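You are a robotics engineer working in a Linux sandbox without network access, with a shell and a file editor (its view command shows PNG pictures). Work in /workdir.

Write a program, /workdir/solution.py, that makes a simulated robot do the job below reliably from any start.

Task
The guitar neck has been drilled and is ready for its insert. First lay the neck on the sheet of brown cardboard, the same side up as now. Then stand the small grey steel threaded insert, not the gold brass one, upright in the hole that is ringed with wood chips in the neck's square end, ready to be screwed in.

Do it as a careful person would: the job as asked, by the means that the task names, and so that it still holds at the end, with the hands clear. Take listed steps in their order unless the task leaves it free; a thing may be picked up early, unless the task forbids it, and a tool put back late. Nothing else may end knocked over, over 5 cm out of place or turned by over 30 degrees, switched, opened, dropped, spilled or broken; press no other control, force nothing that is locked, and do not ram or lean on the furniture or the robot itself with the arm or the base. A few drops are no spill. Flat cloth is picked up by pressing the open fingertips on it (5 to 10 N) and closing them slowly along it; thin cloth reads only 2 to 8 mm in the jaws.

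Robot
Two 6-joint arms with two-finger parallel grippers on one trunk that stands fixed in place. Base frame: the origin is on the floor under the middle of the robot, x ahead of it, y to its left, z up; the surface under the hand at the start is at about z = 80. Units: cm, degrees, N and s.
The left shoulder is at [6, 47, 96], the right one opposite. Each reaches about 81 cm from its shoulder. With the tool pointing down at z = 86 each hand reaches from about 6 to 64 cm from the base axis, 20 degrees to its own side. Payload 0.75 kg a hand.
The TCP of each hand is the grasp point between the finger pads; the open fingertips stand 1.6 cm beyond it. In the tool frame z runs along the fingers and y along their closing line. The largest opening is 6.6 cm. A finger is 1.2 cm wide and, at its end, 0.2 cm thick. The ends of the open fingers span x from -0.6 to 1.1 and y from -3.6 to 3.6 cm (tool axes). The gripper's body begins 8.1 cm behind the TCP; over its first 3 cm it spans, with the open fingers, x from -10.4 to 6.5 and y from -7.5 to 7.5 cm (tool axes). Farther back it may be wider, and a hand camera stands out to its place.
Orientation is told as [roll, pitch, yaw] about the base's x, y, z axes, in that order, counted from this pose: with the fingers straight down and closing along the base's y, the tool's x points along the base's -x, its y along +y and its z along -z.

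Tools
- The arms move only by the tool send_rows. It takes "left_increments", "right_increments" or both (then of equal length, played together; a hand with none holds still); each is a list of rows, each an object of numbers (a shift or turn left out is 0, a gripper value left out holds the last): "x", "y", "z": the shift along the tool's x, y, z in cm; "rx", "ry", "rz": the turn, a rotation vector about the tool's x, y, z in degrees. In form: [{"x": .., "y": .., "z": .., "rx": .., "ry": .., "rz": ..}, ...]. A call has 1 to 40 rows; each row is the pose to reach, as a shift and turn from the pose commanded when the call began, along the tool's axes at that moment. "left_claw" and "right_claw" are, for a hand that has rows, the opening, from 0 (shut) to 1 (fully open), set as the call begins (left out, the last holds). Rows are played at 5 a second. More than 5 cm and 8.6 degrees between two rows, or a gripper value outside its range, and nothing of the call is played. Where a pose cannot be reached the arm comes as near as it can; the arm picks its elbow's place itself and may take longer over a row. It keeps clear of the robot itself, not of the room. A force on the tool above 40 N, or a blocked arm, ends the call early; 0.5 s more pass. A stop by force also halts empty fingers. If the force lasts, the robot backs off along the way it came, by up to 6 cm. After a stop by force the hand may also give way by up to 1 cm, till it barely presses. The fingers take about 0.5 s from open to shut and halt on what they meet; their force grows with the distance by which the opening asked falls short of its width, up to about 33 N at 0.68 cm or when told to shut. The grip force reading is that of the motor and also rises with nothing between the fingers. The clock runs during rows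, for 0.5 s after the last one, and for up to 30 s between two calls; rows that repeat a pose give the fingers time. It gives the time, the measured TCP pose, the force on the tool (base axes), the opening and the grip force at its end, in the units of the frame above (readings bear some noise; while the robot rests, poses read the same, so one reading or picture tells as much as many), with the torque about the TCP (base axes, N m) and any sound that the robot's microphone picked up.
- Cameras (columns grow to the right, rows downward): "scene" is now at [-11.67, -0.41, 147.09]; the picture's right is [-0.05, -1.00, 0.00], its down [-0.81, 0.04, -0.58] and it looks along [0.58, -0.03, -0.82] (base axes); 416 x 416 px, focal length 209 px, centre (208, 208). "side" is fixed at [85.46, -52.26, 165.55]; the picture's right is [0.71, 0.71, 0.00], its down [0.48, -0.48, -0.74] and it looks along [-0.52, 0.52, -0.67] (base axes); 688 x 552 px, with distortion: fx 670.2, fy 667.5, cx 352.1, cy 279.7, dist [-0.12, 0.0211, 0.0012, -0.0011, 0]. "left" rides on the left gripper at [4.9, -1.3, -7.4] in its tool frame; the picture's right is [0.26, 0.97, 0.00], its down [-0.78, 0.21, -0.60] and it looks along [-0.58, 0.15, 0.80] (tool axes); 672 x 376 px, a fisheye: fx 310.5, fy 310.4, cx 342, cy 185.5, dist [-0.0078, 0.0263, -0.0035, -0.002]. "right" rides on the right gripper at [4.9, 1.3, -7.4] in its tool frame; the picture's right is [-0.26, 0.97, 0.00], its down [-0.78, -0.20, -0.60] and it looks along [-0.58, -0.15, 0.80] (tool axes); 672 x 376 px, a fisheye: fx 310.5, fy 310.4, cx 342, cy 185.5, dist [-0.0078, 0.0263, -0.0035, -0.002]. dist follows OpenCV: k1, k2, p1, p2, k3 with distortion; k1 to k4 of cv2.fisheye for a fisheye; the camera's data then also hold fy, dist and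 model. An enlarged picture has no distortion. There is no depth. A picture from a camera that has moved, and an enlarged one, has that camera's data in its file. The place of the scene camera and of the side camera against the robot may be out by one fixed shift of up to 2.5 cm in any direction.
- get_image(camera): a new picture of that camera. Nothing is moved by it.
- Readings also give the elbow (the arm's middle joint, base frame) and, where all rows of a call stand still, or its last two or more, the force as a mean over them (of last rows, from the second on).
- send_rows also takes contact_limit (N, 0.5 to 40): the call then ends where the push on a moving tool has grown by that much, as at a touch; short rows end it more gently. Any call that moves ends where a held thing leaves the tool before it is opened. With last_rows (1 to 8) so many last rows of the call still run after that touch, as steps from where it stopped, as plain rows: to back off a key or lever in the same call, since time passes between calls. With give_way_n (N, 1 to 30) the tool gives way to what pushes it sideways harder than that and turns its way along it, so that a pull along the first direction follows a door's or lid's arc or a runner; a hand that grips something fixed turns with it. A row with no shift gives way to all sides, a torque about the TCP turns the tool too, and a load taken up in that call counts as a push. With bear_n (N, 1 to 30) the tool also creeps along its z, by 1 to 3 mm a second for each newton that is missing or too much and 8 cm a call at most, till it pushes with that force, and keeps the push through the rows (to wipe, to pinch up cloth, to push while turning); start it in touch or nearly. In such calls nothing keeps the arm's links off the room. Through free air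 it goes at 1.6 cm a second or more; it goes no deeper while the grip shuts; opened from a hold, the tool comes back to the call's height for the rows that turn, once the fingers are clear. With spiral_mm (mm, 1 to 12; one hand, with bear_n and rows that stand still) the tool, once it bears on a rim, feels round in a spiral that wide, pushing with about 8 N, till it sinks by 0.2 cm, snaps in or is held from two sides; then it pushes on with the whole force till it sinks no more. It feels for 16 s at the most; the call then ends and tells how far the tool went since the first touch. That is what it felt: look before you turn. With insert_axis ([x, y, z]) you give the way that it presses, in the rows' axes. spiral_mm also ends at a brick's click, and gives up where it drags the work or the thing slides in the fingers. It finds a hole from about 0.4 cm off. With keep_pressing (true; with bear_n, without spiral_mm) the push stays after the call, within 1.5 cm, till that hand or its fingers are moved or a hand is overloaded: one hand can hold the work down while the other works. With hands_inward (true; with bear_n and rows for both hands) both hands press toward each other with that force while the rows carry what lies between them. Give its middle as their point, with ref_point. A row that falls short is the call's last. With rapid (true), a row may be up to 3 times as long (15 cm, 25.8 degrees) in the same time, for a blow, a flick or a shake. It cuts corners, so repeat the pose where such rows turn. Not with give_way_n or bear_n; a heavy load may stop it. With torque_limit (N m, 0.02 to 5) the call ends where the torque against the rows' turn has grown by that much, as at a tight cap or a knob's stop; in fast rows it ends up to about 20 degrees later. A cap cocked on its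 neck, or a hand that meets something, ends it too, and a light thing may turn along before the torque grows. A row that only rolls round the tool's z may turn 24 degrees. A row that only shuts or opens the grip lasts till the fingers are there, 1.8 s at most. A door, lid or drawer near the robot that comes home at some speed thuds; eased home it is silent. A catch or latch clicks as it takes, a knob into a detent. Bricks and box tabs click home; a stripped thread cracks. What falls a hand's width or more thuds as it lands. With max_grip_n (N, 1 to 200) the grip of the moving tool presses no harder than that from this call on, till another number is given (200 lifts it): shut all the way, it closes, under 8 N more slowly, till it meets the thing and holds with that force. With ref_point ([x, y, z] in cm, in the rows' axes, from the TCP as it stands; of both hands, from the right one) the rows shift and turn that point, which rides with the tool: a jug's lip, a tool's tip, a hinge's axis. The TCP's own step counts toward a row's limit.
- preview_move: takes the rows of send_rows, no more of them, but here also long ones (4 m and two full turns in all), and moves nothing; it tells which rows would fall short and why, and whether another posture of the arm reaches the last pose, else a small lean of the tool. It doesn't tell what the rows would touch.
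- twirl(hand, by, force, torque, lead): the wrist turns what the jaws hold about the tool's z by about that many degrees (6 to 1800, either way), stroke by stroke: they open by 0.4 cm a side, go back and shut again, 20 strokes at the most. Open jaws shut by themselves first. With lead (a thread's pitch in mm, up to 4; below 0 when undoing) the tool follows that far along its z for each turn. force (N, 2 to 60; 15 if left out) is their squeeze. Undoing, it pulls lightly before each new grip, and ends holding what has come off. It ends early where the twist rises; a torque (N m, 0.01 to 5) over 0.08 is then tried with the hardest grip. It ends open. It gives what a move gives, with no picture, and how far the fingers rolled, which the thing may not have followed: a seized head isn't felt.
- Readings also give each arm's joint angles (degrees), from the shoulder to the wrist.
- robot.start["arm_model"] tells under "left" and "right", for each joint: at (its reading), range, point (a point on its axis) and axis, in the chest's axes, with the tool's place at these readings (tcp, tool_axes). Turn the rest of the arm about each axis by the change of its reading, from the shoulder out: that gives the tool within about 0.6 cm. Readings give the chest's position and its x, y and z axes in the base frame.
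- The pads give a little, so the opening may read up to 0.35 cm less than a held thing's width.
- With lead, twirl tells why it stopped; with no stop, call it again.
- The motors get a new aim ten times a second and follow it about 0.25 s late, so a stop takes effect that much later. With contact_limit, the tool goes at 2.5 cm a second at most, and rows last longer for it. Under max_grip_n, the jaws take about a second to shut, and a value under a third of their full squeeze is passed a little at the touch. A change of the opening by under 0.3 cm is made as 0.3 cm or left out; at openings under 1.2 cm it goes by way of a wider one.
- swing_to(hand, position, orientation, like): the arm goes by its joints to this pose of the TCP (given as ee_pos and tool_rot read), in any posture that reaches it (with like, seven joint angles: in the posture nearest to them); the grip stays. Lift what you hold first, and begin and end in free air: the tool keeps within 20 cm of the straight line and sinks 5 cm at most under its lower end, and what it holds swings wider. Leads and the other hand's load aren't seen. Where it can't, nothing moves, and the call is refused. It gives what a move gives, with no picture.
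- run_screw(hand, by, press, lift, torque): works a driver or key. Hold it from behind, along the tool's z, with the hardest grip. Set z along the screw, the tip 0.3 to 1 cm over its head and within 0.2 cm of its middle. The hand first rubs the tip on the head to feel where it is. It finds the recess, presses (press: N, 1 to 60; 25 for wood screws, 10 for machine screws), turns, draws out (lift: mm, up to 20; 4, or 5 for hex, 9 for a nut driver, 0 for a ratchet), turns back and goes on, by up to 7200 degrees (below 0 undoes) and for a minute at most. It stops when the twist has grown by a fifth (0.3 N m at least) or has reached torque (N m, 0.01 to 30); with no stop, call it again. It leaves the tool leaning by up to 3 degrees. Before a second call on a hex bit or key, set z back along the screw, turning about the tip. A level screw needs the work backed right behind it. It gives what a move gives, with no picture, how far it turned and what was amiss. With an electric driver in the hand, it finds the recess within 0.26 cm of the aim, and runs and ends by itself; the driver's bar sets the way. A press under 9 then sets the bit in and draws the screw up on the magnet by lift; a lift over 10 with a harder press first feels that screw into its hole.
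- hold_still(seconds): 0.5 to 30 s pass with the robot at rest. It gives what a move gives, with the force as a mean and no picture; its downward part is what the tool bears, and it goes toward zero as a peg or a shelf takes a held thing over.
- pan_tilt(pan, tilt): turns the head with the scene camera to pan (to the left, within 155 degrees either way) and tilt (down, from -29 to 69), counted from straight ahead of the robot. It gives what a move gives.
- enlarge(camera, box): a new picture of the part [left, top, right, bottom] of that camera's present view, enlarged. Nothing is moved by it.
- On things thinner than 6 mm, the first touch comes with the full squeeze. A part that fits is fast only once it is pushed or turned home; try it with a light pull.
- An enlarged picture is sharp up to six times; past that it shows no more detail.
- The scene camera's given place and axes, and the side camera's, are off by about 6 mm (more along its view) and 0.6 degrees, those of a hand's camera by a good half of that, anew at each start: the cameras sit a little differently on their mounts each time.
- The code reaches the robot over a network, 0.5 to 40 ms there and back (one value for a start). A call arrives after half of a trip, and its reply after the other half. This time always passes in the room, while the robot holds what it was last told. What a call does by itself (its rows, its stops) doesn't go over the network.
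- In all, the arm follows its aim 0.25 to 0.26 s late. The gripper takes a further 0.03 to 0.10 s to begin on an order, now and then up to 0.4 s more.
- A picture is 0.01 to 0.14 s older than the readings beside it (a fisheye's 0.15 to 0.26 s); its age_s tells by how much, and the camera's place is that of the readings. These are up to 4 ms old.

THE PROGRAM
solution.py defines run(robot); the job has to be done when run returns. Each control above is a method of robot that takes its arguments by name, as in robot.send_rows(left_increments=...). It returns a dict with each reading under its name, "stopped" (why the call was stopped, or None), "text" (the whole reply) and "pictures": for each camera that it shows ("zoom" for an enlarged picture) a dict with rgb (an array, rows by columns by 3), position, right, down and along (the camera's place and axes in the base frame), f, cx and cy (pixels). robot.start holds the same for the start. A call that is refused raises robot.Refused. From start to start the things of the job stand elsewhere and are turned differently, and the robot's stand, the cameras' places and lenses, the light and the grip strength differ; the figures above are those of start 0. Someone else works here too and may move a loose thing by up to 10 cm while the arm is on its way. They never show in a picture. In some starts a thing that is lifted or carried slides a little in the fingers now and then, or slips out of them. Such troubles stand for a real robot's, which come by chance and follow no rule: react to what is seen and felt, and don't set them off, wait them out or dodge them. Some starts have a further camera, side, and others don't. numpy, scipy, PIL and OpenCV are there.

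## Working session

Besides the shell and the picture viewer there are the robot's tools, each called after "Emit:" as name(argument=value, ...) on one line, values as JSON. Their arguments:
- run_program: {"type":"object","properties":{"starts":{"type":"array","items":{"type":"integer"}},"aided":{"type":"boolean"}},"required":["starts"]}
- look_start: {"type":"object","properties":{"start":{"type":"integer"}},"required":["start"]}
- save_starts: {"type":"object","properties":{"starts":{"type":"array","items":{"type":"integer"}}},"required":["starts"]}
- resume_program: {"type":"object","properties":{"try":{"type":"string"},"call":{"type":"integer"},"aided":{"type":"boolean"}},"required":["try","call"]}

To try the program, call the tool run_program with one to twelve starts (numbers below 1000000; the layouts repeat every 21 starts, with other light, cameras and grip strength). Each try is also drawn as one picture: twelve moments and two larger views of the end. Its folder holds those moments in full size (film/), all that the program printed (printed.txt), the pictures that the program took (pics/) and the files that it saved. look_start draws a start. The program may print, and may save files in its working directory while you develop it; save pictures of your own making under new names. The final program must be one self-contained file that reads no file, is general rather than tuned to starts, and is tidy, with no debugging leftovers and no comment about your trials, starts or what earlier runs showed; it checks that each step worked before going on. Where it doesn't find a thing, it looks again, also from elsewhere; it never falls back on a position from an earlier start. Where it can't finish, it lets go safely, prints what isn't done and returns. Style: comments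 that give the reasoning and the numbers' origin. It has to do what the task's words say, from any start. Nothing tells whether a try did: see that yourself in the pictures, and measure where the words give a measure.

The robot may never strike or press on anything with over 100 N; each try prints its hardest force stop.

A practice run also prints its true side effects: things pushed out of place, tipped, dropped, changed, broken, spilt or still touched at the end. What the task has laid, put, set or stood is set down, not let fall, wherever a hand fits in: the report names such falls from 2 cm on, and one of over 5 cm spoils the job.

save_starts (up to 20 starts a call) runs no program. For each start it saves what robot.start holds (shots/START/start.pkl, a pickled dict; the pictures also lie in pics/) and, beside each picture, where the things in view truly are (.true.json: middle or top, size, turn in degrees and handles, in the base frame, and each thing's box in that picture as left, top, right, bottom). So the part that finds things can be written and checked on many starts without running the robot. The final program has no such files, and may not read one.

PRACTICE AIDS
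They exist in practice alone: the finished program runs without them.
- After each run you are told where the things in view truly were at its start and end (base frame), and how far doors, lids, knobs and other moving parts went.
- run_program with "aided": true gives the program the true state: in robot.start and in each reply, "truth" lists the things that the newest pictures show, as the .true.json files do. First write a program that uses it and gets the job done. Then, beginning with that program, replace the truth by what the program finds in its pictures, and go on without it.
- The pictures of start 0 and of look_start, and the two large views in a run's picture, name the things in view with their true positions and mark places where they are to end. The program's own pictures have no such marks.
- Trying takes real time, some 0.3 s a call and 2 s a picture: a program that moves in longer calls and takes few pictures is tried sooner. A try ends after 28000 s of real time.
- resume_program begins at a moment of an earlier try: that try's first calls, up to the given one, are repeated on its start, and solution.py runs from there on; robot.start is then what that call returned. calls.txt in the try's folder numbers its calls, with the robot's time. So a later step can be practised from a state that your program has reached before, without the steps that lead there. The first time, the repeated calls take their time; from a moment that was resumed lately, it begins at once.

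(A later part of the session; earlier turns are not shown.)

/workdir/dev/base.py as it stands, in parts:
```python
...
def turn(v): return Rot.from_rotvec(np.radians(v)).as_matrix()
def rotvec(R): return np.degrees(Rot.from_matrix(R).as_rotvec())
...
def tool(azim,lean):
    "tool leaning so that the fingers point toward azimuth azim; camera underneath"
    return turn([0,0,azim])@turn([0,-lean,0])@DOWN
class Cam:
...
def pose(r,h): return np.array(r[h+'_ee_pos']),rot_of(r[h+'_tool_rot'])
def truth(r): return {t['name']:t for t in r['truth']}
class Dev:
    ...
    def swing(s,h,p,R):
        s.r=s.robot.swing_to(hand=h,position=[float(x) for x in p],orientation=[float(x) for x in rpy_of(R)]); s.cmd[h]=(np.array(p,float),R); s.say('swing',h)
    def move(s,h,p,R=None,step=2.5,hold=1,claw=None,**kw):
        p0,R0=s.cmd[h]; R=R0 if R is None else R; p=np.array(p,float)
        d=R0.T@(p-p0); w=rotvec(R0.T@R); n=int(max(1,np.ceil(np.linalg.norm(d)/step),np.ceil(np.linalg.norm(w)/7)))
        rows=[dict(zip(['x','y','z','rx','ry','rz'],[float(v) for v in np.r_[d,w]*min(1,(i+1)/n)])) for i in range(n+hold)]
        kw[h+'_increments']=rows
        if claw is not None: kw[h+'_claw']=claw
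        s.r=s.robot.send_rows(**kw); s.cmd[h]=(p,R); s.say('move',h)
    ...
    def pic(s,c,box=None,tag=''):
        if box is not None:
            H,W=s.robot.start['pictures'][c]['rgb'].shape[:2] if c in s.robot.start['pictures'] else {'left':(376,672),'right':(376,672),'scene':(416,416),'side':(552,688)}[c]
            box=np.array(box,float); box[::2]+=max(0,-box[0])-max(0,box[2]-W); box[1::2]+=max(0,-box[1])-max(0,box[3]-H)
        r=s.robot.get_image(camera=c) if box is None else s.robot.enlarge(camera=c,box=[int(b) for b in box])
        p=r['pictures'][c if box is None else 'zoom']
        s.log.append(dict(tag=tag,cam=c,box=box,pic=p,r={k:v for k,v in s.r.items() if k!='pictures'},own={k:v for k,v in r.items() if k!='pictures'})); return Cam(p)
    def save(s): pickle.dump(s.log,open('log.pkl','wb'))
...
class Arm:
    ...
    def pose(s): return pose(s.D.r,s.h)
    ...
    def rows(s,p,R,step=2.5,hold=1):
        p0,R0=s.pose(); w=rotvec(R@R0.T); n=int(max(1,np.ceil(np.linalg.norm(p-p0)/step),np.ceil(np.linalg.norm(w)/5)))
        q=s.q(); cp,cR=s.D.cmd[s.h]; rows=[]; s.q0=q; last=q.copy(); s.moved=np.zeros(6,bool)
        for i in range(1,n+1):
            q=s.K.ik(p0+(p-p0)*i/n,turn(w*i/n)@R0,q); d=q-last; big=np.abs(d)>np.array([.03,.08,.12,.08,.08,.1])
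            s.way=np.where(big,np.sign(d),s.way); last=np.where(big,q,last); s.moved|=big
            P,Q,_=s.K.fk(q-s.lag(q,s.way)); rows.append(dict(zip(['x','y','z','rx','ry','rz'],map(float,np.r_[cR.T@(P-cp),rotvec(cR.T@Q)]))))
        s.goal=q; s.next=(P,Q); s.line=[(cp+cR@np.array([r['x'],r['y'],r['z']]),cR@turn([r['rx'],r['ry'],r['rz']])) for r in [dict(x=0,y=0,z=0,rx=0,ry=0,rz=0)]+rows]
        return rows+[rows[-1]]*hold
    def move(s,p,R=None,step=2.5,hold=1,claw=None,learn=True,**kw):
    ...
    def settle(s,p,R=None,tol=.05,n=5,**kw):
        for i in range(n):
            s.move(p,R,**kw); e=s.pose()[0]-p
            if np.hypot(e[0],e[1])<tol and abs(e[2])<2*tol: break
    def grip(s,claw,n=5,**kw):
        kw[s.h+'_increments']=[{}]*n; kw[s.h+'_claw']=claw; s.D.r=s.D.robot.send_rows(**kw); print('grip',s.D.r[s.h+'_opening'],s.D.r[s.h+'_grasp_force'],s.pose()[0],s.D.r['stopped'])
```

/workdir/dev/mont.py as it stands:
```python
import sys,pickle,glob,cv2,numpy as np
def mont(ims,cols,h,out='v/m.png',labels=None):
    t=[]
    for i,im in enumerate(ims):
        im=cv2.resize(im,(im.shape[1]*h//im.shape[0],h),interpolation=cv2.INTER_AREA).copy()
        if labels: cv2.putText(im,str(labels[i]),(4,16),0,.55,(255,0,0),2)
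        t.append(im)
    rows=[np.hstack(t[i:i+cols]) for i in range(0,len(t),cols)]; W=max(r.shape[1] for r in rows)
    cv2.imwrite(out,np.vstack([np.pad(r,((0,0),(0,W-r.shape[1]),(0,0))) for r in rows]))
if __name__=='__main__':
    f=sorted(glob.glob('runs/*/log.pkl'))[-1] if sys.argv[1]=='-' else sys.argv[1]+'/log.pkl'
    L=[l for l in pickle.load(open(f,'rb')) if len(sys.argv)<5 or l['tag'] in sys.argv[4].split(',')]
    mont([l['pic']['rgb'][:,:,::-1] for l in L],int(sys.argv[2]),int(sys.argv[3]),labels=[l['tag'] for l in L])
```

View /workdir/v/m.png

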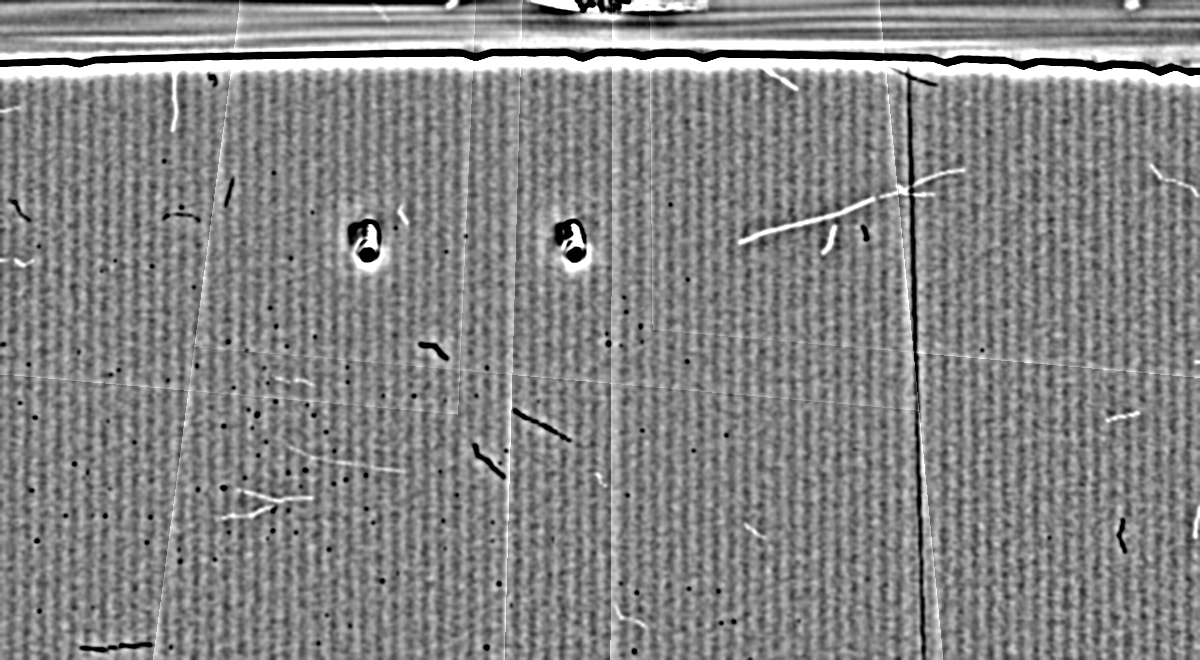

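```bash
cd /workdir; python3 - <<'EOF'
s=open('dev/base.py').read()
s=s.replace("""rows.append(dict(zip(['x','y','z','rx','ry','rz'],map(float,np.r_[cR.T@(P-cp),rotvec(cR.T@Q)]))))""",
"""v=np.r_[cR.T@(P-cp),rotvec(cR.T@Q)]; m=int(max(np.linalg.norm((v-v0)[:3])/4.8,np.linalg.norm((v-v0)[3:])/8.3))+1
            rows+=[dict(zip(['x','y','z','rx','ry','rz'],map(float,v0+(v-v0)*(k+1)/m))) for k in range(m)]; v0=v""")
s=s.replace("rows=[]; s.q0=q;","rows=[]; v0=np.zeros(6); s.q0=q;")
open('dev/base.py','w').write(s)
EOF
cat dev/base.py dev/e4.py > solution.py
```

```text
(no output)
```

Emit:
run_program(starts=[3], aided=true)

```text
start 3: the program ran to its end; ended at 32 s after 35 calls; force stops 0; side effects: none; picture: runs/009_start3/film.png
truly, at the start (base frame, cm): guitar neck middle [31.5, -18.4, 81.3], turned -90.0 degrees; cardboard sheet middle [55.5, 5.5, 80.2], turned 90.0 degrees; steel threaded insert middle [46.5, -3.5, 81.0], turned 90.0 degrees; neck heel hole top [31.5, 8.0, 80.9], turned -90.0 degrees; brass threaded insert middle [46.5, 6.5, 81.0], turned 90.0 degrees; right bench drawer middle [42.2, -13.0, 67.8], slid to 0.0 (shut 0.0, open 34.0)
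truly, at the end (base frame, cm): guitar neck middle [31.5, -18.4, 81.3], turned -90.0 degrees; cardboard sheet middle [55.5, 5.5, 80.2], turned 90.0 degrees; steel threaded insert middle [47.4, -12.0, 81.0], turned 104.0 degrees; neck heel hole top [31.5, 8.0, 80.9], turned -90.0 degrees; brass threaded insert middle [46.5, 6.6, 81.0], turned 90.0 degrees; plywood board middle [62.6, -55.1, 97.8], turned -90.0 degrees; grip mat middle [63.5, -56.5, 97.2], its own corners [[50.2, -36.0, 97.2], [50.2, -76.1, 97.2], [71.0, -77.3, 97.2], [80.0, -36.0, 97.2]], 100% lying open; drill press table middle [64.5, -55.6, 95.4], slid to 0.0 (shut 0.0, open 4.0); quill lock lever middle [63.9, -47.4, 128.0], turned to 70.0 degrees (shut 0.0, open 70.0); drill chuck middle [65.0, -55.0, 118.1], turned to 0.0 degrees (shut 0.0, open 360.0)
truly, parts that move: right bench drawer slides from 0 (shut) to 340 (open) mm: 0 at the start, 0 to 0 on the way, 0 at the end; drill press table slides from 0 (shut) to 40 (open) mm: 0 at the start, 0 to 0 on the way, 0 at the end; quill lock lever turns from 0 (shut) to 70 (open) degrees: 70 at the start, 70 to 70 on the way, 70 at the end; drill chuck turns from 0 (shut) to 360 (open) degrees: 0 at the start, 0 to 0 on the way, 0 at the end; left bench drawer slides from 0 (shut) to 340 (open) mm: 0 at the start, 0 to 0 on the way, 0 at the end
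6.5, -0.2] 6.6 0.0 
grip 0.0 25.8 [46.4  -3.54 88.75] None
grip 3.01 0.1 [46.35 -3.56 88.76] None
mv left 9.3 [46.67 -2.35 84.49] e [ 0.09 -0.02 -0.1 ] [ 0.2 -0.3 -0. ] F [2.9, -5.7, 4.4] 3.01 0.1 
mv left 10.2 [46.56 -2.29 84.37] e [-0.02  0.04 -0.22] [ 0.   0.5 -0.1] F [11.8, -14.3, -5.4] 3.01 0.2 
mv left 11.2 [46.59 -2.23 84.43] e [ 0.01  0.1  -0.16] [ 0.2  0.2 -0.1] F [17.2, -20.2, -4.2] 3.01 0.0 
mv left 12.1 [46.51 -2.33 84.64] e [-0.07  0.    0.05] [ 0.   0.  -0.1] F [22.5, -25.1, -2.4] 3.01 0.0 
mv left 13.0 [46.53 -2.26 84.49] e [-0.05  0.07 -0.1 ] [0.2 0.  0.2] F [1.4, -2.6, 4.7] 3.01 0.1 
mv left 13.9 [46.53 -2.26 83.01] e [-0.05  0.07 -0.08] [ 0.2 -0.   0.1] F [4.3, -3.5, 4.7] 3.01 0.1 
mv left 14.8 [46.63 -2.44 82.93] e [ 0.05 -0.11 -0.16] [-0.3 -0.   0.1] F [0.9, -2.4, 3.0] 3.01 0.0 
mv left 15.8 [46.59 -2.23 83.1 ] e [0.01 0.1  0.01] [ 0.4  0.1 -0. ] F [-1.0, 1.1, -8.0] 3.01 0.0 
mv left 16.7 [46.66 -2.29 83.31] e [0.08 0.04 0.22] [ 0.  -0.1 -0. ] F [20.9, -24.3, -4.1] 3.01 0.1 
mv left 17.6 [46.49 -2.4  83.05] e [-0.09 -0.07 -0.04] [-0.  -0.2 -0. ] F [4.7, -4.4, 4.7] 3.01 0.0 
mv left 18.5 [46.5  -2.35 82.49] e [-0.08 -0.02 -0.1 ] [ 0.2 -0.1 -0.1] F [-0.2, 0.2, 4.6] 3.01 0.0 
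mv left 19.4 [46.64 -2.38 82.48] e [ 0.06 -0.05 -0.11] [-0. -0.  0.] F [-7.6, 8.0, 3.9] 3.01 0.0 
mv left 20.3 [46.72 -2.38 82.72] e [ 0.14 -0.05  0.13] [-0.3 -0.2 -0. ] F [17.4, -21.2, -5.7] 3.01 0.1 
mv left 21.2 [46.7  -2.32 82.64] e [0.12 0.01 0.05] [-0.3 -0.2 -0. ] F [21.4, -23.2, -4.2] 3.01 0.0 
mv left 22.1 [46.6  -2.34 82.6 ] e [ 0.02 -0.01  0.01] [-0.2 -0.  -0. ] F [-0.9, 1.4, 3.9] 3.01 0.1 
grip 0.0 19.4 [46.51 -2.35 82.49] None
{'name': 'steel threaded insert', 'centre': [47.4, -12.0, 81.0], 'size': [1.2, 1.2, 1.3], 'yaw': 104.0, 'tilt': 0, 'foot_top_z': [80.4, 81.7]}
mv left 27.4 [46.61 -2.07 88.6 ] e [0.03 0.26 0.01] [0.5 0.  0.4] F [-1.7, 1.5, -8.8] 0.0 19.2 
{'name': 'steel threaded insert', 'centre': [47.4, -12.0, 81.0], 'size': [1.2, 1.2, 1.3], 'yaw': 104.0, 'tilt': 0, 'foot_top_z': [80.4, 81.7]}
mv left 29.7 [31.49  7.88 88.15] e [-0.01 -0.12  0.25] [-0.  -0.3  0.2] F [10.5, -14.1, -3.7] 0.0 19.7 
mv left 30.8 [31.56  9.06 86.08] e [-0.02 -0.11  0.09] [-0.2 -0.   0.1] F [1.8, -3.3, 6.9] 0.0 20.0 
mv left 31.7 [31.62  9.19 86.  ] e [0.04 0.02 0.01] [-0.2 -0.   0.1] F [1.1, -2.9, 5.8] 0.0 19.6 
{'name': 'steel threaded insert', 'centre': [47.4, -12.0, 81.0], 'size': [1.2, 1.2, 1.3], 'yaw': 104.0, 'tilt': 0, 'foot_top_z': [80.4, 81.7]} [31.5  8.  80.9]
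```

```bash
cd /workdir; python3 dev/mont.py - 3 420 tipL,tipR,shut,half,above,at,held,lifted,overhole
```

```text
(no output)
```

View /workdir/v/m.png

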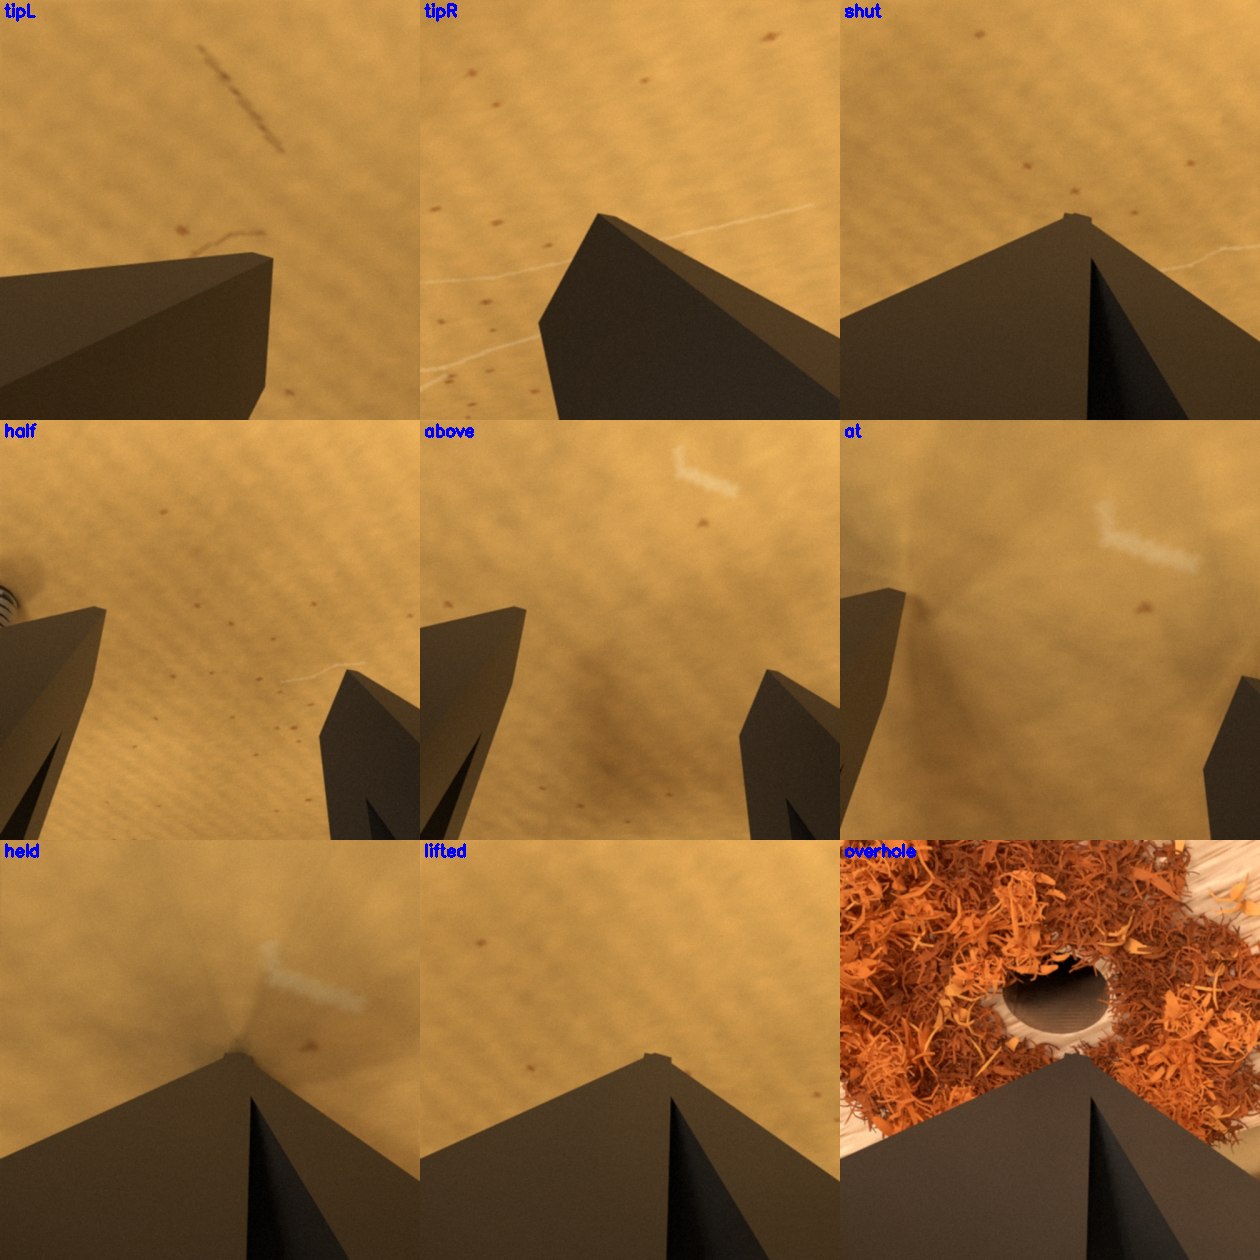

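```bash
cd /workdir; cat > dev/e4.py <<'EOF'
def run(robot):
    np.set_printoptions(precision=2,suppress=True,linewidth=200)
    D=Dev(robot); T=truth(robot.start); s=np.array(T['steel threaded insert']['centre']); hole=np.array(T['neck heel hole']['top'])
    D.swing('right',[30,-30,105],tool(0,0)); A=Arm(D,'left')
    def st(): t=truth(D.log[-1]['own']).get('steel threaded insert'); print('TRUTH',t and (t['centre'],t['tilt'],t['yaw'])); return t
    R=tool(-50,22); D.swing('left',s+[0,0,12],R)
    A.move(s+[0,0,8],R); D.pic('left',tag='hover'); s=np.array(st()['centre']); A.grip(.45)
    R=tool(-55,42)
    dp=np.array([-.43,-.75,-.1]); dR=turn([.27,-3.1,-1.1]); R=dR.T@R; Rt=dR@R
    tip=s+[0,0,.35]; g=tip-1.45*Rt[:,2]-dp
    A.move(g+[0,0,6],R); A.move(g+[0,0,2],R); D.pic('left',[270,0,420,150],'above')
    A.move(g+[0,0,.8],R); A.move(g+[0,0,.2],R); D.pic('left',[290,70,400,180],'at')
    A.grip(0,8,max_grip_n=15); c=D.pic('left',[290,70,400,180],'held'); st()
    A.move(g+[0,0,6]); D.pic('left',[290,70,400,180],'lifted'); st()
    A.move(hole+[0,0,7]); A.move(hole+(g-s)+[0,0,3.5]); A.move(hole+(g-s)+[0,0,3.0]); D.pic('left',[290,70,400,180],'overhole'); st()
    for i in range(2):
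        t=np.array(truth(D.log[-1]['own'])['steel threaded insert']['centre']); p=A.pose()[0]+(hole-t)*[1,1,0]; A.settle(p-[0,0,.3],n=2);  D.pic('left',[290,70,400,180],'aligned'); st()
    t=np.array(truth(D.log[-1]['own'])['steel threaded insert']['centre']); p=A.pose()[0]+(hole-t)*[1,1,0]
    for i in range(7):
        p=p-[0,0,.25]; A.move(p,learn=False); D.pic('left',[290,70,400,180],'down'); st()
    A.grip(.45); D.pic('left',[290,70,400,180],'open'); st(); A.move(p+[0,0,4]); D.pic('left',[270,0,420,150],'up'); st()
    D.save()
EOF
cat dev/base.py dev/e4.py > solution.py; sed -i 's/print(.mv.,s.h,s.D.r\[.time_s.\],P,/print("mv",P,/' solution.py
```

```text
(no output)
```

Emit:
run_program(starts=[3], aided=true)

```text
start 3: the program ran to its end; ended at 33 s after 43 calls; force stops 1, the hardest at 40 N; side effects: insert tipped; picture: runs/010_start3/film.png
truly, at the start (base frame, cm): guitar neck middle [31.5, -18.4, 81.3], turned -90.0 degrees; cardboard sheet middle [55.5, 5.5, 80.2], turned 90.0 degrees; steel threaded insert middle [46.5, -3.5, 81.0], turned 90.0 degrees; neck heel hole top [31.5, 8.0, 80.9], turned -90.0 degrees; brass threaded insert middle [46.5, 6.5, 81.0], turned 90.0 degrees; right bench drawer middle [42.2, -13.0, 67.8], slid to 0.0 (shut 0.0, open 34.0)
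truly, at the end (base frame, cm): guitar neck middle [31.5, -18.3, 81.3], turned -91.0 degrees; cardboard sheet middle [55.5, 5.5, 80.2], turned 90.0 degrees; steel threaded insert middle [33.3, 6.5, 83.3], turned 13.0 degrees; neck heel hole top [31.8, 8.0, 80.9], turned -91.0 degrees; brass threaded insert middle [46.5, 6.5, 81.0], turned 90.0 degrees; plywood board middle [62.6, -55.1, 97.8], turned -90.0 degrees; grip mat middle [63.5, -56.5, 97.2], its own corners [[50.2, -36.0, 97.2], [50.2, -76.1, 97.2], [71.0, -77.3, 97.2], [80.0, -36.0, 97.2]], 100% lying open; drill press table middle [64.5, -55.6, 95.4], slid to 0.0 (shut 0.0, open 4.0); quill lock lever middle [63.9, -47.4, 128.0], turned to 70.0 degrees (shut 0.0, open 70.0); drill chuck middle [65.0, -55.0, 118.1], turned to 0.0 degrees (shut 0.0, open 360.0)
truly, parts that move: right bench drawer slides from 0 (shut) to 340 (open) mm: 0 at the start, 0 to 0 on the way, 0 at the end; drill press table slides from 0 (shut) to 40 (open) mm: 0 at the start, 0 to 0 on the way, 0 at the end; quill lock lever turns from 0 (shut) to 70 (open) degrees: 70 at the start, 70 to 70 on the way, 70 at the end; drill chuck turns from 0 (shut) to 360 (open) degrees: 0 at the start, 0 to 0 on the way, 0 at the end; left bench drawer slides from 0 (shut) to 340 (open) mm: 0 at the start, 0 to 0 on the way, 0 at the end
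6 84.32] e [-0.01 -0.   -0.21] [ 0.1  0.2 -0.2] F [0.5, -1.5, 4.4] 3.01 0.2 
mv [46.42 -1.93 83.3 ] e [ 0.05  0.03 -0.03] [0.  0.1 0.1] F [3.3, -3.1, 5.2] 3.01 0.0 
mv [46.33 -1.97 82.79] e [-0.04 -0.01  0.06] [0.1 0.2 0.1] F [4.1, -2.0, 5.3] 3.01 0.2 
grip 1.08 14.2 [46.3  -1.99 82.66] None
TRUTH ([46.5, -3.4, 81.0], 0, 90.0)
mv [46.42 -1.79 88.37] e [ 0.05  0.17 -0.16] [0.3 0.1 0.1] F [0.4, -0.4, -8.9] 1.08 14.2 
TRUTH ([46.6, -3.3, 86.8], 1, 90.0)
mv [31.46  7.98 88.09] e [-0.04 -0.02  0.19] [-0.4 -0.1  0.1] F [8.2, -11.7, -6.9] 1.08 14.4 
mv [31.32  9.53 86.15] e [-0.05 -0.01  0.22] [ 0.6 -0.4  0.1] F [1.4, -2.5, 6.6] 1.08 14.3 
mv [31.49  9.93 85.26] e [ 0.12  0.39 -0.17] [ 0.8 -0.3  0.6] F [2.7, -2.4, 6.9] 1.08 14.3 
TRUTH ([32.0, 8.6, 83.6], 1, 89.0)
mv [31.17  9.64 84.84] e [ 0.18  0.31 -0.12] [ 0.5 -0.1  0.5] F [-1.3, 2.6, 6.2] 1.05 13.6 
mv [30.94  8.99 85.07] e [-0.05 -0.34  0.11] [-0.5 -0.3 -0.2] F [-5.0, 9.5, 1.7] 1.05 13.7 
TRUTH ([31.2, 7.2, 83.6], 4, 82.0)
mv [31.38  9.8  84.79] e [0.14 0.01 0.02] [-0.1 -0.2  0.3] F [0.2, 1.4, 1.1] 0.0 3.3 stopped in row 2 (left hand): the held thing left the tool; 
mv [31.27 10.11 84.52] e [ 0.03  0.32 -0.25] [ 0.4 -0.2 -0.3] F [6.1, -10.3, -5.4] 0.0 3.4 
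TRUTH ([33.2, 6.1, 83.3], 90, 14.0)
mv [29.87 12.23 84.48] e [0.3  0.22 0.21] [ 0.4 -0.5 -0.4] F [7.8, -10.8, -3.7] 0.0 2.9 
TRUTH ([32.9, 6.4, 83.3], 90, 14.0)
mv [29.87 12.2  84.48] e [0.3  0.19 0.46] [-0.1 -0.8 -0.1] F [-2.8, 5.0, 16.5] 0.0 3.3 
TRUTH ([32.9, 6.4, 83.3], 90, 14.0)
mv [29.98 12.1  84.48] e [0.41 0.09 0.71] [-2.   1.4  2.8] F [-3.6, 3.7, 17.2] 0.0 3.4 
TRUTH ([32.9, 6.4, 83.3], 90, 14.0)
mv [29.97 11.94 84.48] e [ 0.4  -0.07  0.96] [-0.8 -1.3 -0.4] F [-3.9, 5.7, 20.2] 0.0 3.0 
TRUTH ([32.9, 6.4, 83.3], 90, 14.0)
mv [30.02 11.89 84.48] e [ 0.45 -0.12  1.21] [-1.  -1.6 -0.6] F [-5.3, 4.5, 22.5] 0.0 2.7 
TRUTH ([32.9, 6.4, 83.3], 90, 14.0)
mv [30.11 11.8  84.49] e [ 0.54 -0.21  1.47] [-1.3 -1.8 -0.6] F [-6.3, 6.0, 26.1] 0.0 2.5 
TRUTH ([32.9, 6.4, 83.3], 90, 14.0)
mv [30.14 11.73 84.47] e [ 0.57 -0.28  1.7 ] [-1.6 -1.9 -0.6] F [-8.2, 8.1, 29.5] 0.0 3.3 
TRUTH ([32.9, 6.4, 83.3], 90, 14.0)
grip 2.57 0.0 [29.93 11.43 84.48] stopped in row 1 (left hand): the force on the tool passed its limit at 40 N (the readings are from after the stop); the commanded pose is now the measured one
TRUTH ([33.3, 6.5, 83.3], 90, 13.0)
mv [29.84 11.38 89.06] e [ 0.27 -0.63  2.29] [-2.5 -2.6 -0.5] F [4.1, -1.2, -6.2] 2.05 0.0 
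TRUTH ([33.3, 6.5, 83.3], 90, 13.0)
```

```bash
cd /workdir; head -18 $(ls -d runs/* | tail -1)/printed.txt | tail -14; python3 dev/mont.py - 4 330 above,at,held,lifted,overhole,aligned,down,open,up
```

```text
grip 3.01 0.0 [46.37 -3.54 89.05] None
mv [46.42 -1.94 88.23] e [ 0.05  0.02 -0.3 ] [0.2 0.2 0.1] F [16.0, -17.9, -3.9] 3.01 0.1 
mv [46.36 -1.96 84.32] e [-0.01 -0.   -0.21] [ 0.1  0.2 -0.2] F [0.5, -1.5, 4.4] 3.01 0.2 
mv [46.42 -1.93 83.3 ] e [ 0.05  0.03 -0.03] [0.  0.1 0.1] F [3.3, -3.1, 5.2] 3.01 0.0 
mv [46.33 -1.97 82.79] e [-0.04 -0.01  0.06] [0.1 0.2 0.1] F [4.1, -2.0, 5.3] 3.01 0.2 
grip 1.08 14.2 [46.3  -1.99 82.66] None
TRUTH ([46.5, -3.4, 81.0], 0, 90.0)
mv [46.42 -1.79 88.37] e [ 0.05  0.17 -0.16] [0.3 0.1 0.1] F [0.4, -0.4, -8.9] 1.08 14.2 
TRUTH ([46.6, -3.3, 86.8], 1, 90.0)
mv [31.46  7.98 88.09] e [-0.04 -0.02  0.19] [-0.4 -0.1  0.1] F [8.2, -11.7, -6.9] 1.08 14.4 
mv [31.32  9.53 86.15] e [-0.05 -0.01  0.22] [ 0.6 -0.4  0.1] F [1.4, -2.5, 6.6] 1.08 14.3 
mv [31.49  9.93 85.26] e [ 0.12  0.39 -0.17] [ 0.8 -0.3  0.6] F [2.7, -2.4, 6.9] 1.08 14.3 
TRUTH ([32.0, 8.6, 83.6], 1, 89.0)
mv [31.17  9.64 84.84] e [ 0.18  0.31 -0.12] [ 0.5 -0.1  0.5] F [-1.3, 2.6, 6.2] 1.05 13.6 
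```

View /workdir/v/m.png

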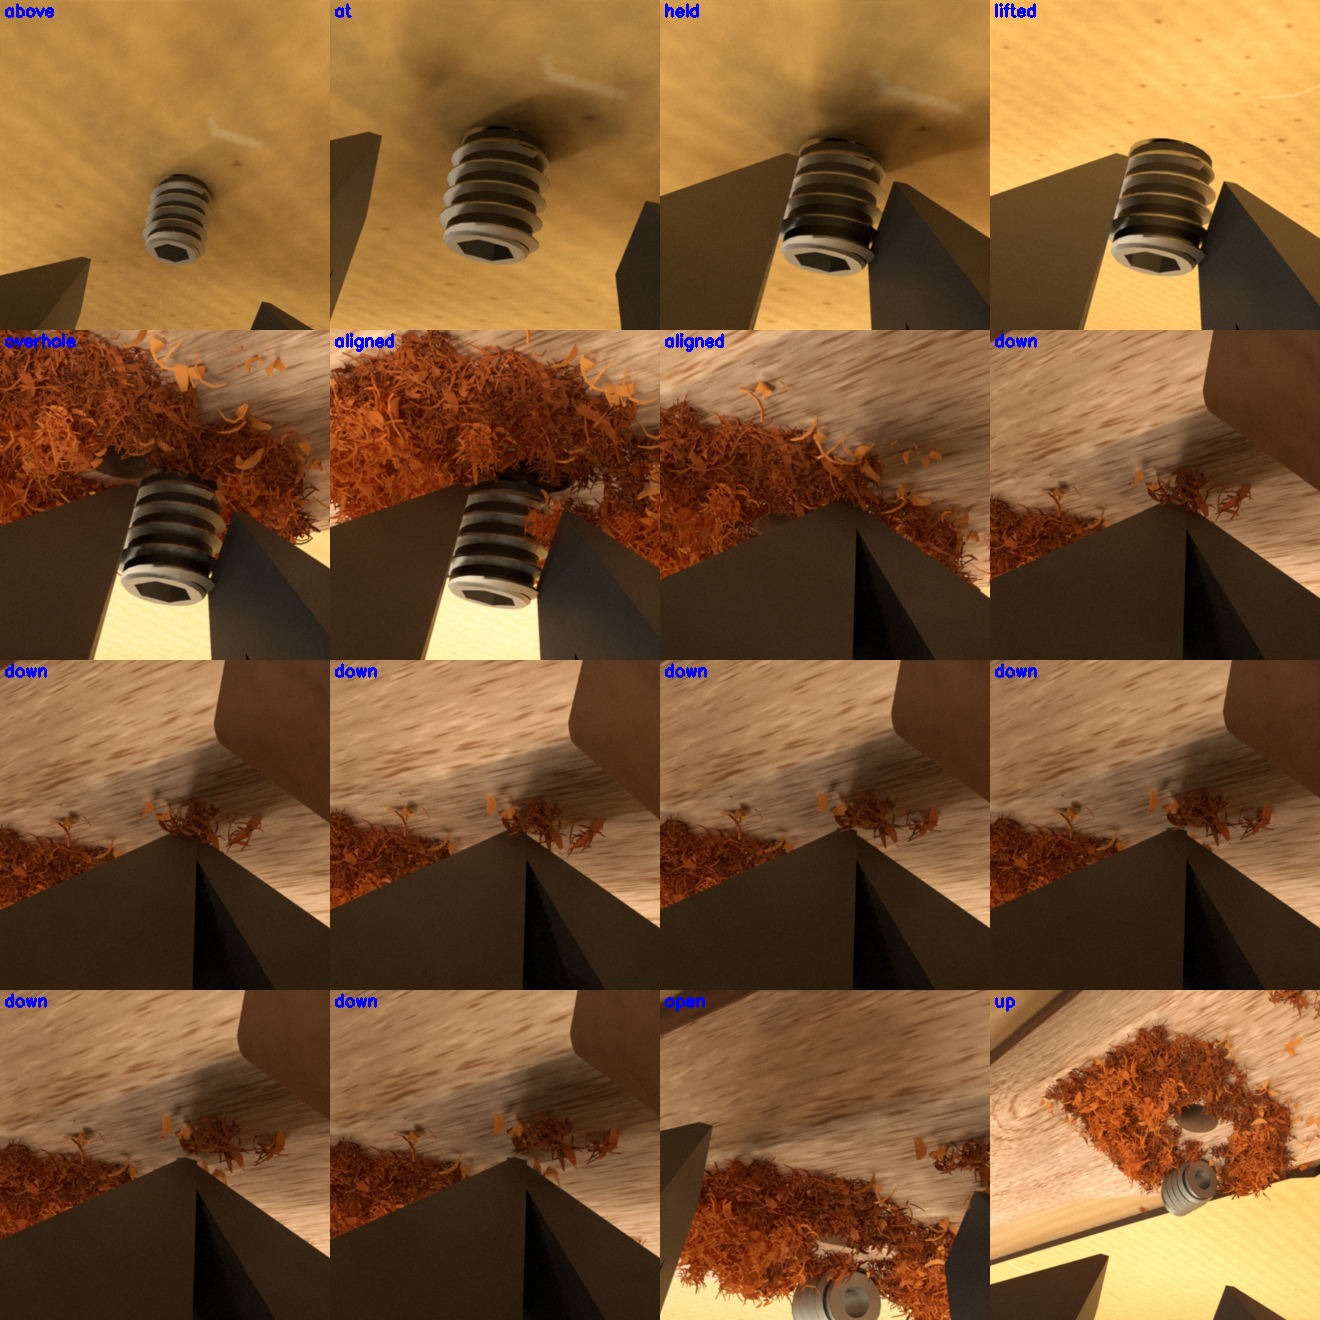

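```bash
cd /workdir; cat > dev/a3.py <<'EOF'
import sys,json; sys.path.insert(0,'dev'); from base import *
np.set_printoptions(precision=3,suppress=True,linewidth=200)
L={l['tag']:l for l in pickle.load(open('runs/009_start3/log.pkl','rb'))}
def ray(tag,uv):
    l=L[tag]; c=Cam(l['pic']); p,R=pose(l['own'] if 'left_ee_pos' in l['own'] else l['r'],'left'); return R.T@(c.pos-p),R.T@c.ray(np.array(uv)*1.6),l['r']['left_opening']
for name,obs in dict(near=[('tipL',(273,259),-1),('tipR',(178,213),1),('half',(106,189),-1),('half',(347,249),1)],far=[('tipL',(265,387),-1),('tipR',(119,323),1),('half',(92,265),-1),('half',(319,316),1)],outer=[('tipL',(253,253),-1),('tipR',(197,217),1),('half',(94,186),-1),('half',(359,252),1)]).items():
    A=[];b=[]
    for tag,uv,sg in obs:
        o,d,op=ray(tag,uv); M=np.eye(3)-np.outer(d,d); A.append(np.c_[M,M[:,1]*sg]); b.append(M@(o-np.array([0,sg*op/2,0])))
    x,res,_,_=np.linalg.lstsq(np.vstack(A),np.concatenate(b)); print(name,o,x,res)
EOF
python3 dev/a3.py
sed -i 's/R=tool(-55,42)/R=tool(-50,22)/; s/tip=s+\[0,0,.35\]; g=tip-1.45\*Rt\[:,2\]-dp/tip=s+[0,0,.25]; g=tip-1.6*Rt[:,2]-dp/; s/\[0,0,3.5\]); A.move(hole+(g-s)+\[0,0,3.0\])/[0,0,4.5]); A.move(hole+(g-s)+[0,0,3.9])/; s/A.settle(p-\[0,0,.3\],n=2)/A.settle(p-[0,0,.3],n=3)/; s/p=p-\[0,0,.25\]/p=p-[0,0,.3]/; s/A.move(p,learn=False); D.pic/A.move(p,learn=False); D.pic/' dev/e4.py; cat dev/base.py dev/e4.py > solution.py; sed -i 's/print(.mv.,s.h,s.D.r\[.time_s.\],P,/print("mv",P,/' solution.py dev/base.py
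```

```text
near [ 4.955 -1.245 -7.381] [ 1.038  0.142  1.4   -0.006] [0.001]
far [ 4.955 -1.245 -7.381] [ 0.051  0.145  1.371 -0.021] [0.]
outer [ 4.955 -1.245 -7.381] [1.028 0.154 1.431 0.149] [0.001]
```

Emit:
run_program(starts=[3], aided=true)

```text
start 3: the program ran to its end; ended at 57 s after 44 calls; force stops 0; side effects: none; picture: runs/011_start3/film.png
truly, at the start (base frame, cm): guitar neck middle [31.5, -18.4, 81.3], turned -90.0 degrees; cardboard sheet middle [55.5, 5.5, 80.2], turned 90.0 degrees; steel threaded insert middle [46.5, -3.5, 81.0], turned 90.0 degrees; neck heel hole top [31.5, 8.0, 80.9], turned -90.0 degrees; brass threaded insert middle [46.5, 6.5, 81.0], turned 90.0 degrees; right bench drawer middle [42.2, -13.0, 67.8], slid to 0.0 (shut 0.0, open 34.0)
truly, at the end (base frame, cm): guitar neck middle [31.5, -18.4, 81.3], turned -90.0 degrees; cardboard sheet middle [55.5, 5.5, 80.2], turned 90.0 degrees; steel threaded insert middle [42.5, -10.5, 81.0], turned 99.0 degrees; neck heel hole top [31.5, 8.0, 80.9], turned -90.0 degrees; brass threaded insert middle [46.5, 6.6, 81.0], turned 90.0 degrees; mahogany trial block middle [35.0, 65.0, 81.4], turned -90.0 degrees; plywood board middle [62.6, -55.1, 97.8], turned -90.0 degrees; grip mat middle [63.5, -56.5, 97.2], its own corners [[50.2, -36.0, 97.2], [50.2, -76.1, 97.2], [71.0, -77.3, 97.2], [80.0, -36.0, 97.2]], 100% lying open; drill press table middle [64.5, -55.6, 95.4], slid to 0.0 (shut 0.0, open 4.0); quill lock lever middle [63.9, -47.4, 128.0], turned to 70.0 degrees (shut 0.0, open 70.0); drill chuck middle [65.0, -55.0, 118.1], turned to 0.0 degrees (shut 0.0, open 360.0)
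truly, parts that move: right bench drawer slides from 0 (shut) to 340 (open) mm: 0 at the start, 0 to 0 on the way, 0 at the end; drill press table slides from 0 (shut) to 40 (open) mm: 0 at the start, 0 to 0 on the way, 0 at the end; quill lock lever turns from 0 (shut) to 70 (open) degrees: 70 at the start, 70 to 70 on the way, 70 at the end; drill chuck turns from 0 (shut) to 360 (open) degrees: 0 at the start, 0 to 0 on the way, 0 at the end; left bench drawer slides from 0 (shut) to 340 (open) mm: 0 at the start, 0 to 0 on the way, 0 at the end
25.5, -1.6] 3.01 0.1 
mv [46.5  -2.32 84.55] e [-0.04 -0.03 -0.28] [ 0.2  0.  -0.1] F [3.3, -3.5, 4.6] 3.01 0.2 
mv [46.47 -2.25 83.7 ] e [-0.07  0.04  0.07] [ 0.2  0.  -0.2] F [3.6, -4.4, 6.4] 3.01 0.0 
mv [46.59 -2.35 82.96] e [ 0.05 -0.06 -0.07] [-0.2 -0.1 -0. ] F [2.1, -3.8, 5.3] 3.01 0.0 
grip 0.0 19.4 [46.55 -2.21 82.52] None
TRUTH ([42.5, -10.5, 81.0], 0, 99.0)
mv [46.57 -2.17 88.73] e [ 0.03  0.12 -0.1 ] [-0.  -0.   0.1] F [-0.1, 0.9, -7.5] 0.0 19.8 
TRUTH ([42.5, -10.5, 81.0], 0, 99.0)
mv [31.47  8.   87.93] e [-0.03  0.    0.03] [-0.  -0.  -0.2] F [9.5, -13.6, -4.0] 0.0 19.5 
mv [31.47  9.22 87.23] e [-0.07  0.01 -0.  ] [-0.  -0.  -0.3] F [8.5, -14.4, -3.5] 0.0 18.5 
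mv [31.6   9.16 87.  ] e [ 0.06 -0.05  0.37] [-0.3 -0.3  0.1] F [1.0, -2.9, 6.4] 0.0 19.7 
TRUTH ([42.5, -10.5, 81.0], 0, 99.0)
mv [20.68 27.53 86.86] e [ 0.08 -0.13  0.16] [-0.2 -0.  -0. ] F [6.7, -12.5, -5.8] 0.0 19.4 
mv [20.6  27.62 86.8 ] e [ 0.   -0.04  0.1 ] [-0.1  0.1  0.3] F [9.6, -8.4, -3.7] 0.0 19.0 
TRUTH ([42.5, -10.5, 81.0], 0, 99.0)
mv [16.35 34.86 86.76] e [  6.75 -11.26   0.26] [-0.3 -0.2  0.5] F [7.1, -10.2, -1.5] 0.0 19.7 
mv [16.56 34.44 86.46] e [  6.96 -11.68  -0.04] [-0.8 -1.2  0.7] F [7.6, -11.8, -3.2] 0.0 19.8 
mv [16.91 33.99 86.39] e [  7.31 -12.13  -0.11] [-1.2 -2.5  0.9] F [6.4, -11.8, -4.3] 0.0 19.2 
TRUTH ([42.5, -10.5, 81.0], 0, 99.0)
mv [17.76 33.2  85.78] e [ 11.85 -19.29  -0.31] [-1.3 -4.3  1.4] F [7.1, -10.5, -4.6] 0.0 19.7 
TRUTH ([42.5, -10.5, 81.0], 0, 99.0)
mv [17.82 33.02 85.39] e [ 11.91 -19.47  -0.4 ] [-1.8 -4.4  1.4] F [6.5, -11.3, -5.8] 0.0 19.8 
TRUTH ([42.5, -10.5, 81.0], 0, 99.0)
mv [17.96 32.86 85.14] e [ 12.05 -19.63  -0.35] [-1.3 -4.4  1.7] F [8.9, -10.9, -6.0] 0.0 19.2 
TRUTH ([42.5, -10.5, 81.0], 0, 99.0)
mv [18.08 32.57 84.77] e [ 12.17 -19.92  -0.42] [-1.5 -4.3  1.5] F [7.4, -10.2, -7.2] 0.0 19.5 
TRUTH ([42.5, -10.5, 81.0], 0, 99.0)
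mv [18.39 32.11 84.49] e [ 12.48 -20.38  -0.4 ] [-1.6 -4.5  1.5] F [7.4, -10.1, -7.0] 0.0 19.9 
TRUTH ([42.5, -10.5, 81.0], 0, 99.0)
mv [18.49 31.79 84.17] e [ 12.58 -20.7   -0.42] [-1.6 -4.4  1.6] F [7.3, -10.9, -5.9] 0.0 19.1 
TRUTH ([42.5, -10.5, 81.0], 0, 99.0)
mv [18.89 31.32 83.85] e [ 12.98 -21.17  -0.44] [-1.6 -4.7  1.3] F [7.0, -9.1, -6.4] 0.0 19.3 
TRUTH ([42.5, -10.5, 81.0], 0, 99.0)
grip 2.73 0.0 [19.33 31.79 83.96] None
TRUTH ([42.5, -10.5, 81.0], 0, 99.0)
mv [18.85 31.46 87.8 ] e [ 12.94 -21.03  -0.49] [-1.7 -4.9  1. ] F [8.3, -10.2, -3.7] 3.01 0.0 
TRUTH ([42.5, -10.5, 81.0], 0, 99.0)
```

```bash
cd /workdir; cat > dev/e4.py <<'EOF'
def run(robot):
    np.set_printoptions(precision=2,suppress=True,linewidth=200)
    D=Dev(robot); T=truth(robot.start); s=np.array(T['steel threaded insert']['centre']); hole=np.array(T['neck heel hole']['top'])
    D.swing('right',[30,-30,105],tool(0,0)); A=Arm(D,'left')
    def st(): t=truth(D.log[-1]['own']).get('steel threaded insert'); print('TRUTH',t and (t['centre'],t['tilt'],t['yaw'])); return t
    D.swing('left',s+[0,0,12],tool(-50,22)); A.R=tool(-50,22); A.grip(.45)
    dp=np.array([-.43,-.75,-.1]); dR=turn([.27,-3.1,-1.1])
    for i in range(3):
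        d=s-A.shoulder; R=tool(np.degrees(np.arctan2(d[1],d[0])),np.degrees(np.arcsin((np.hypot(d[0],d[1])-57.5)/21))); Rt=R; R=dR.T@R
        g=s+[0,0,.15]-Rt@[.55,.14,1.4]-dp
        A.move(g+[0,0,5],R); A.move(g+[0,0,2],R); D.pic('left',[270,0,420,150],'above'); n=np.array(st()['centre'])
        if np.linalg.norm(n-s)<.3: break
        s=n
    A.move(g+[0,0,.8],R); A.move(g+[0,0,.2],R); D.pic('left',[290,70,400,180],'at')
    A.grip(0,8,max_grip_n=20); c=D.pic('left',[290,70,400,180],'held'); st()
    A.move(g+[0,0,6]); D.pic('left',[290,70,400,180],'lifted'); assert st()['centre'][2]>83
    A.move(hole+[0,0,7]); A.move(hole+(g-s)+[0,0,4.5]); A.move(hole+(g-s)+[0,0,3.9]); D.pic('left',[290,70,400,180],'overhole'); st()
    for i in range(2):
        t=np.array(truth(D.log[-1]['own'])['steel threaded insert']['centre']); p=A.pose()[0]+(hole-t)*[1,1,0]; A.settle(p-[0,0,.3],n=3);  D.pic('left',[290,70,400,180],'aligned'); st()
    t=np.array(truth(D.log[-1]['own'])['steel threaded insert']['centre']); p=A.pose()[0]+(hole-t)*[1,1,0]
    for i in range(6):
        p=p-[0,0,.3]; A.move(p,learn=False); D.pic('left',[290,70,400,180],'down'); st()
        if A.pose()[0][2]-p[2]>.45: break
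    A.grip(.45); D.pic('left',[290,70,400,180],'open'); st(); A.move(p+[0,0,4]); D.pic('left',[270,0,420,150],'up'); st()
    D.save()
EOF
cat dev/base.py dev/e4.py > solution.py
```

```text
(no output)
```

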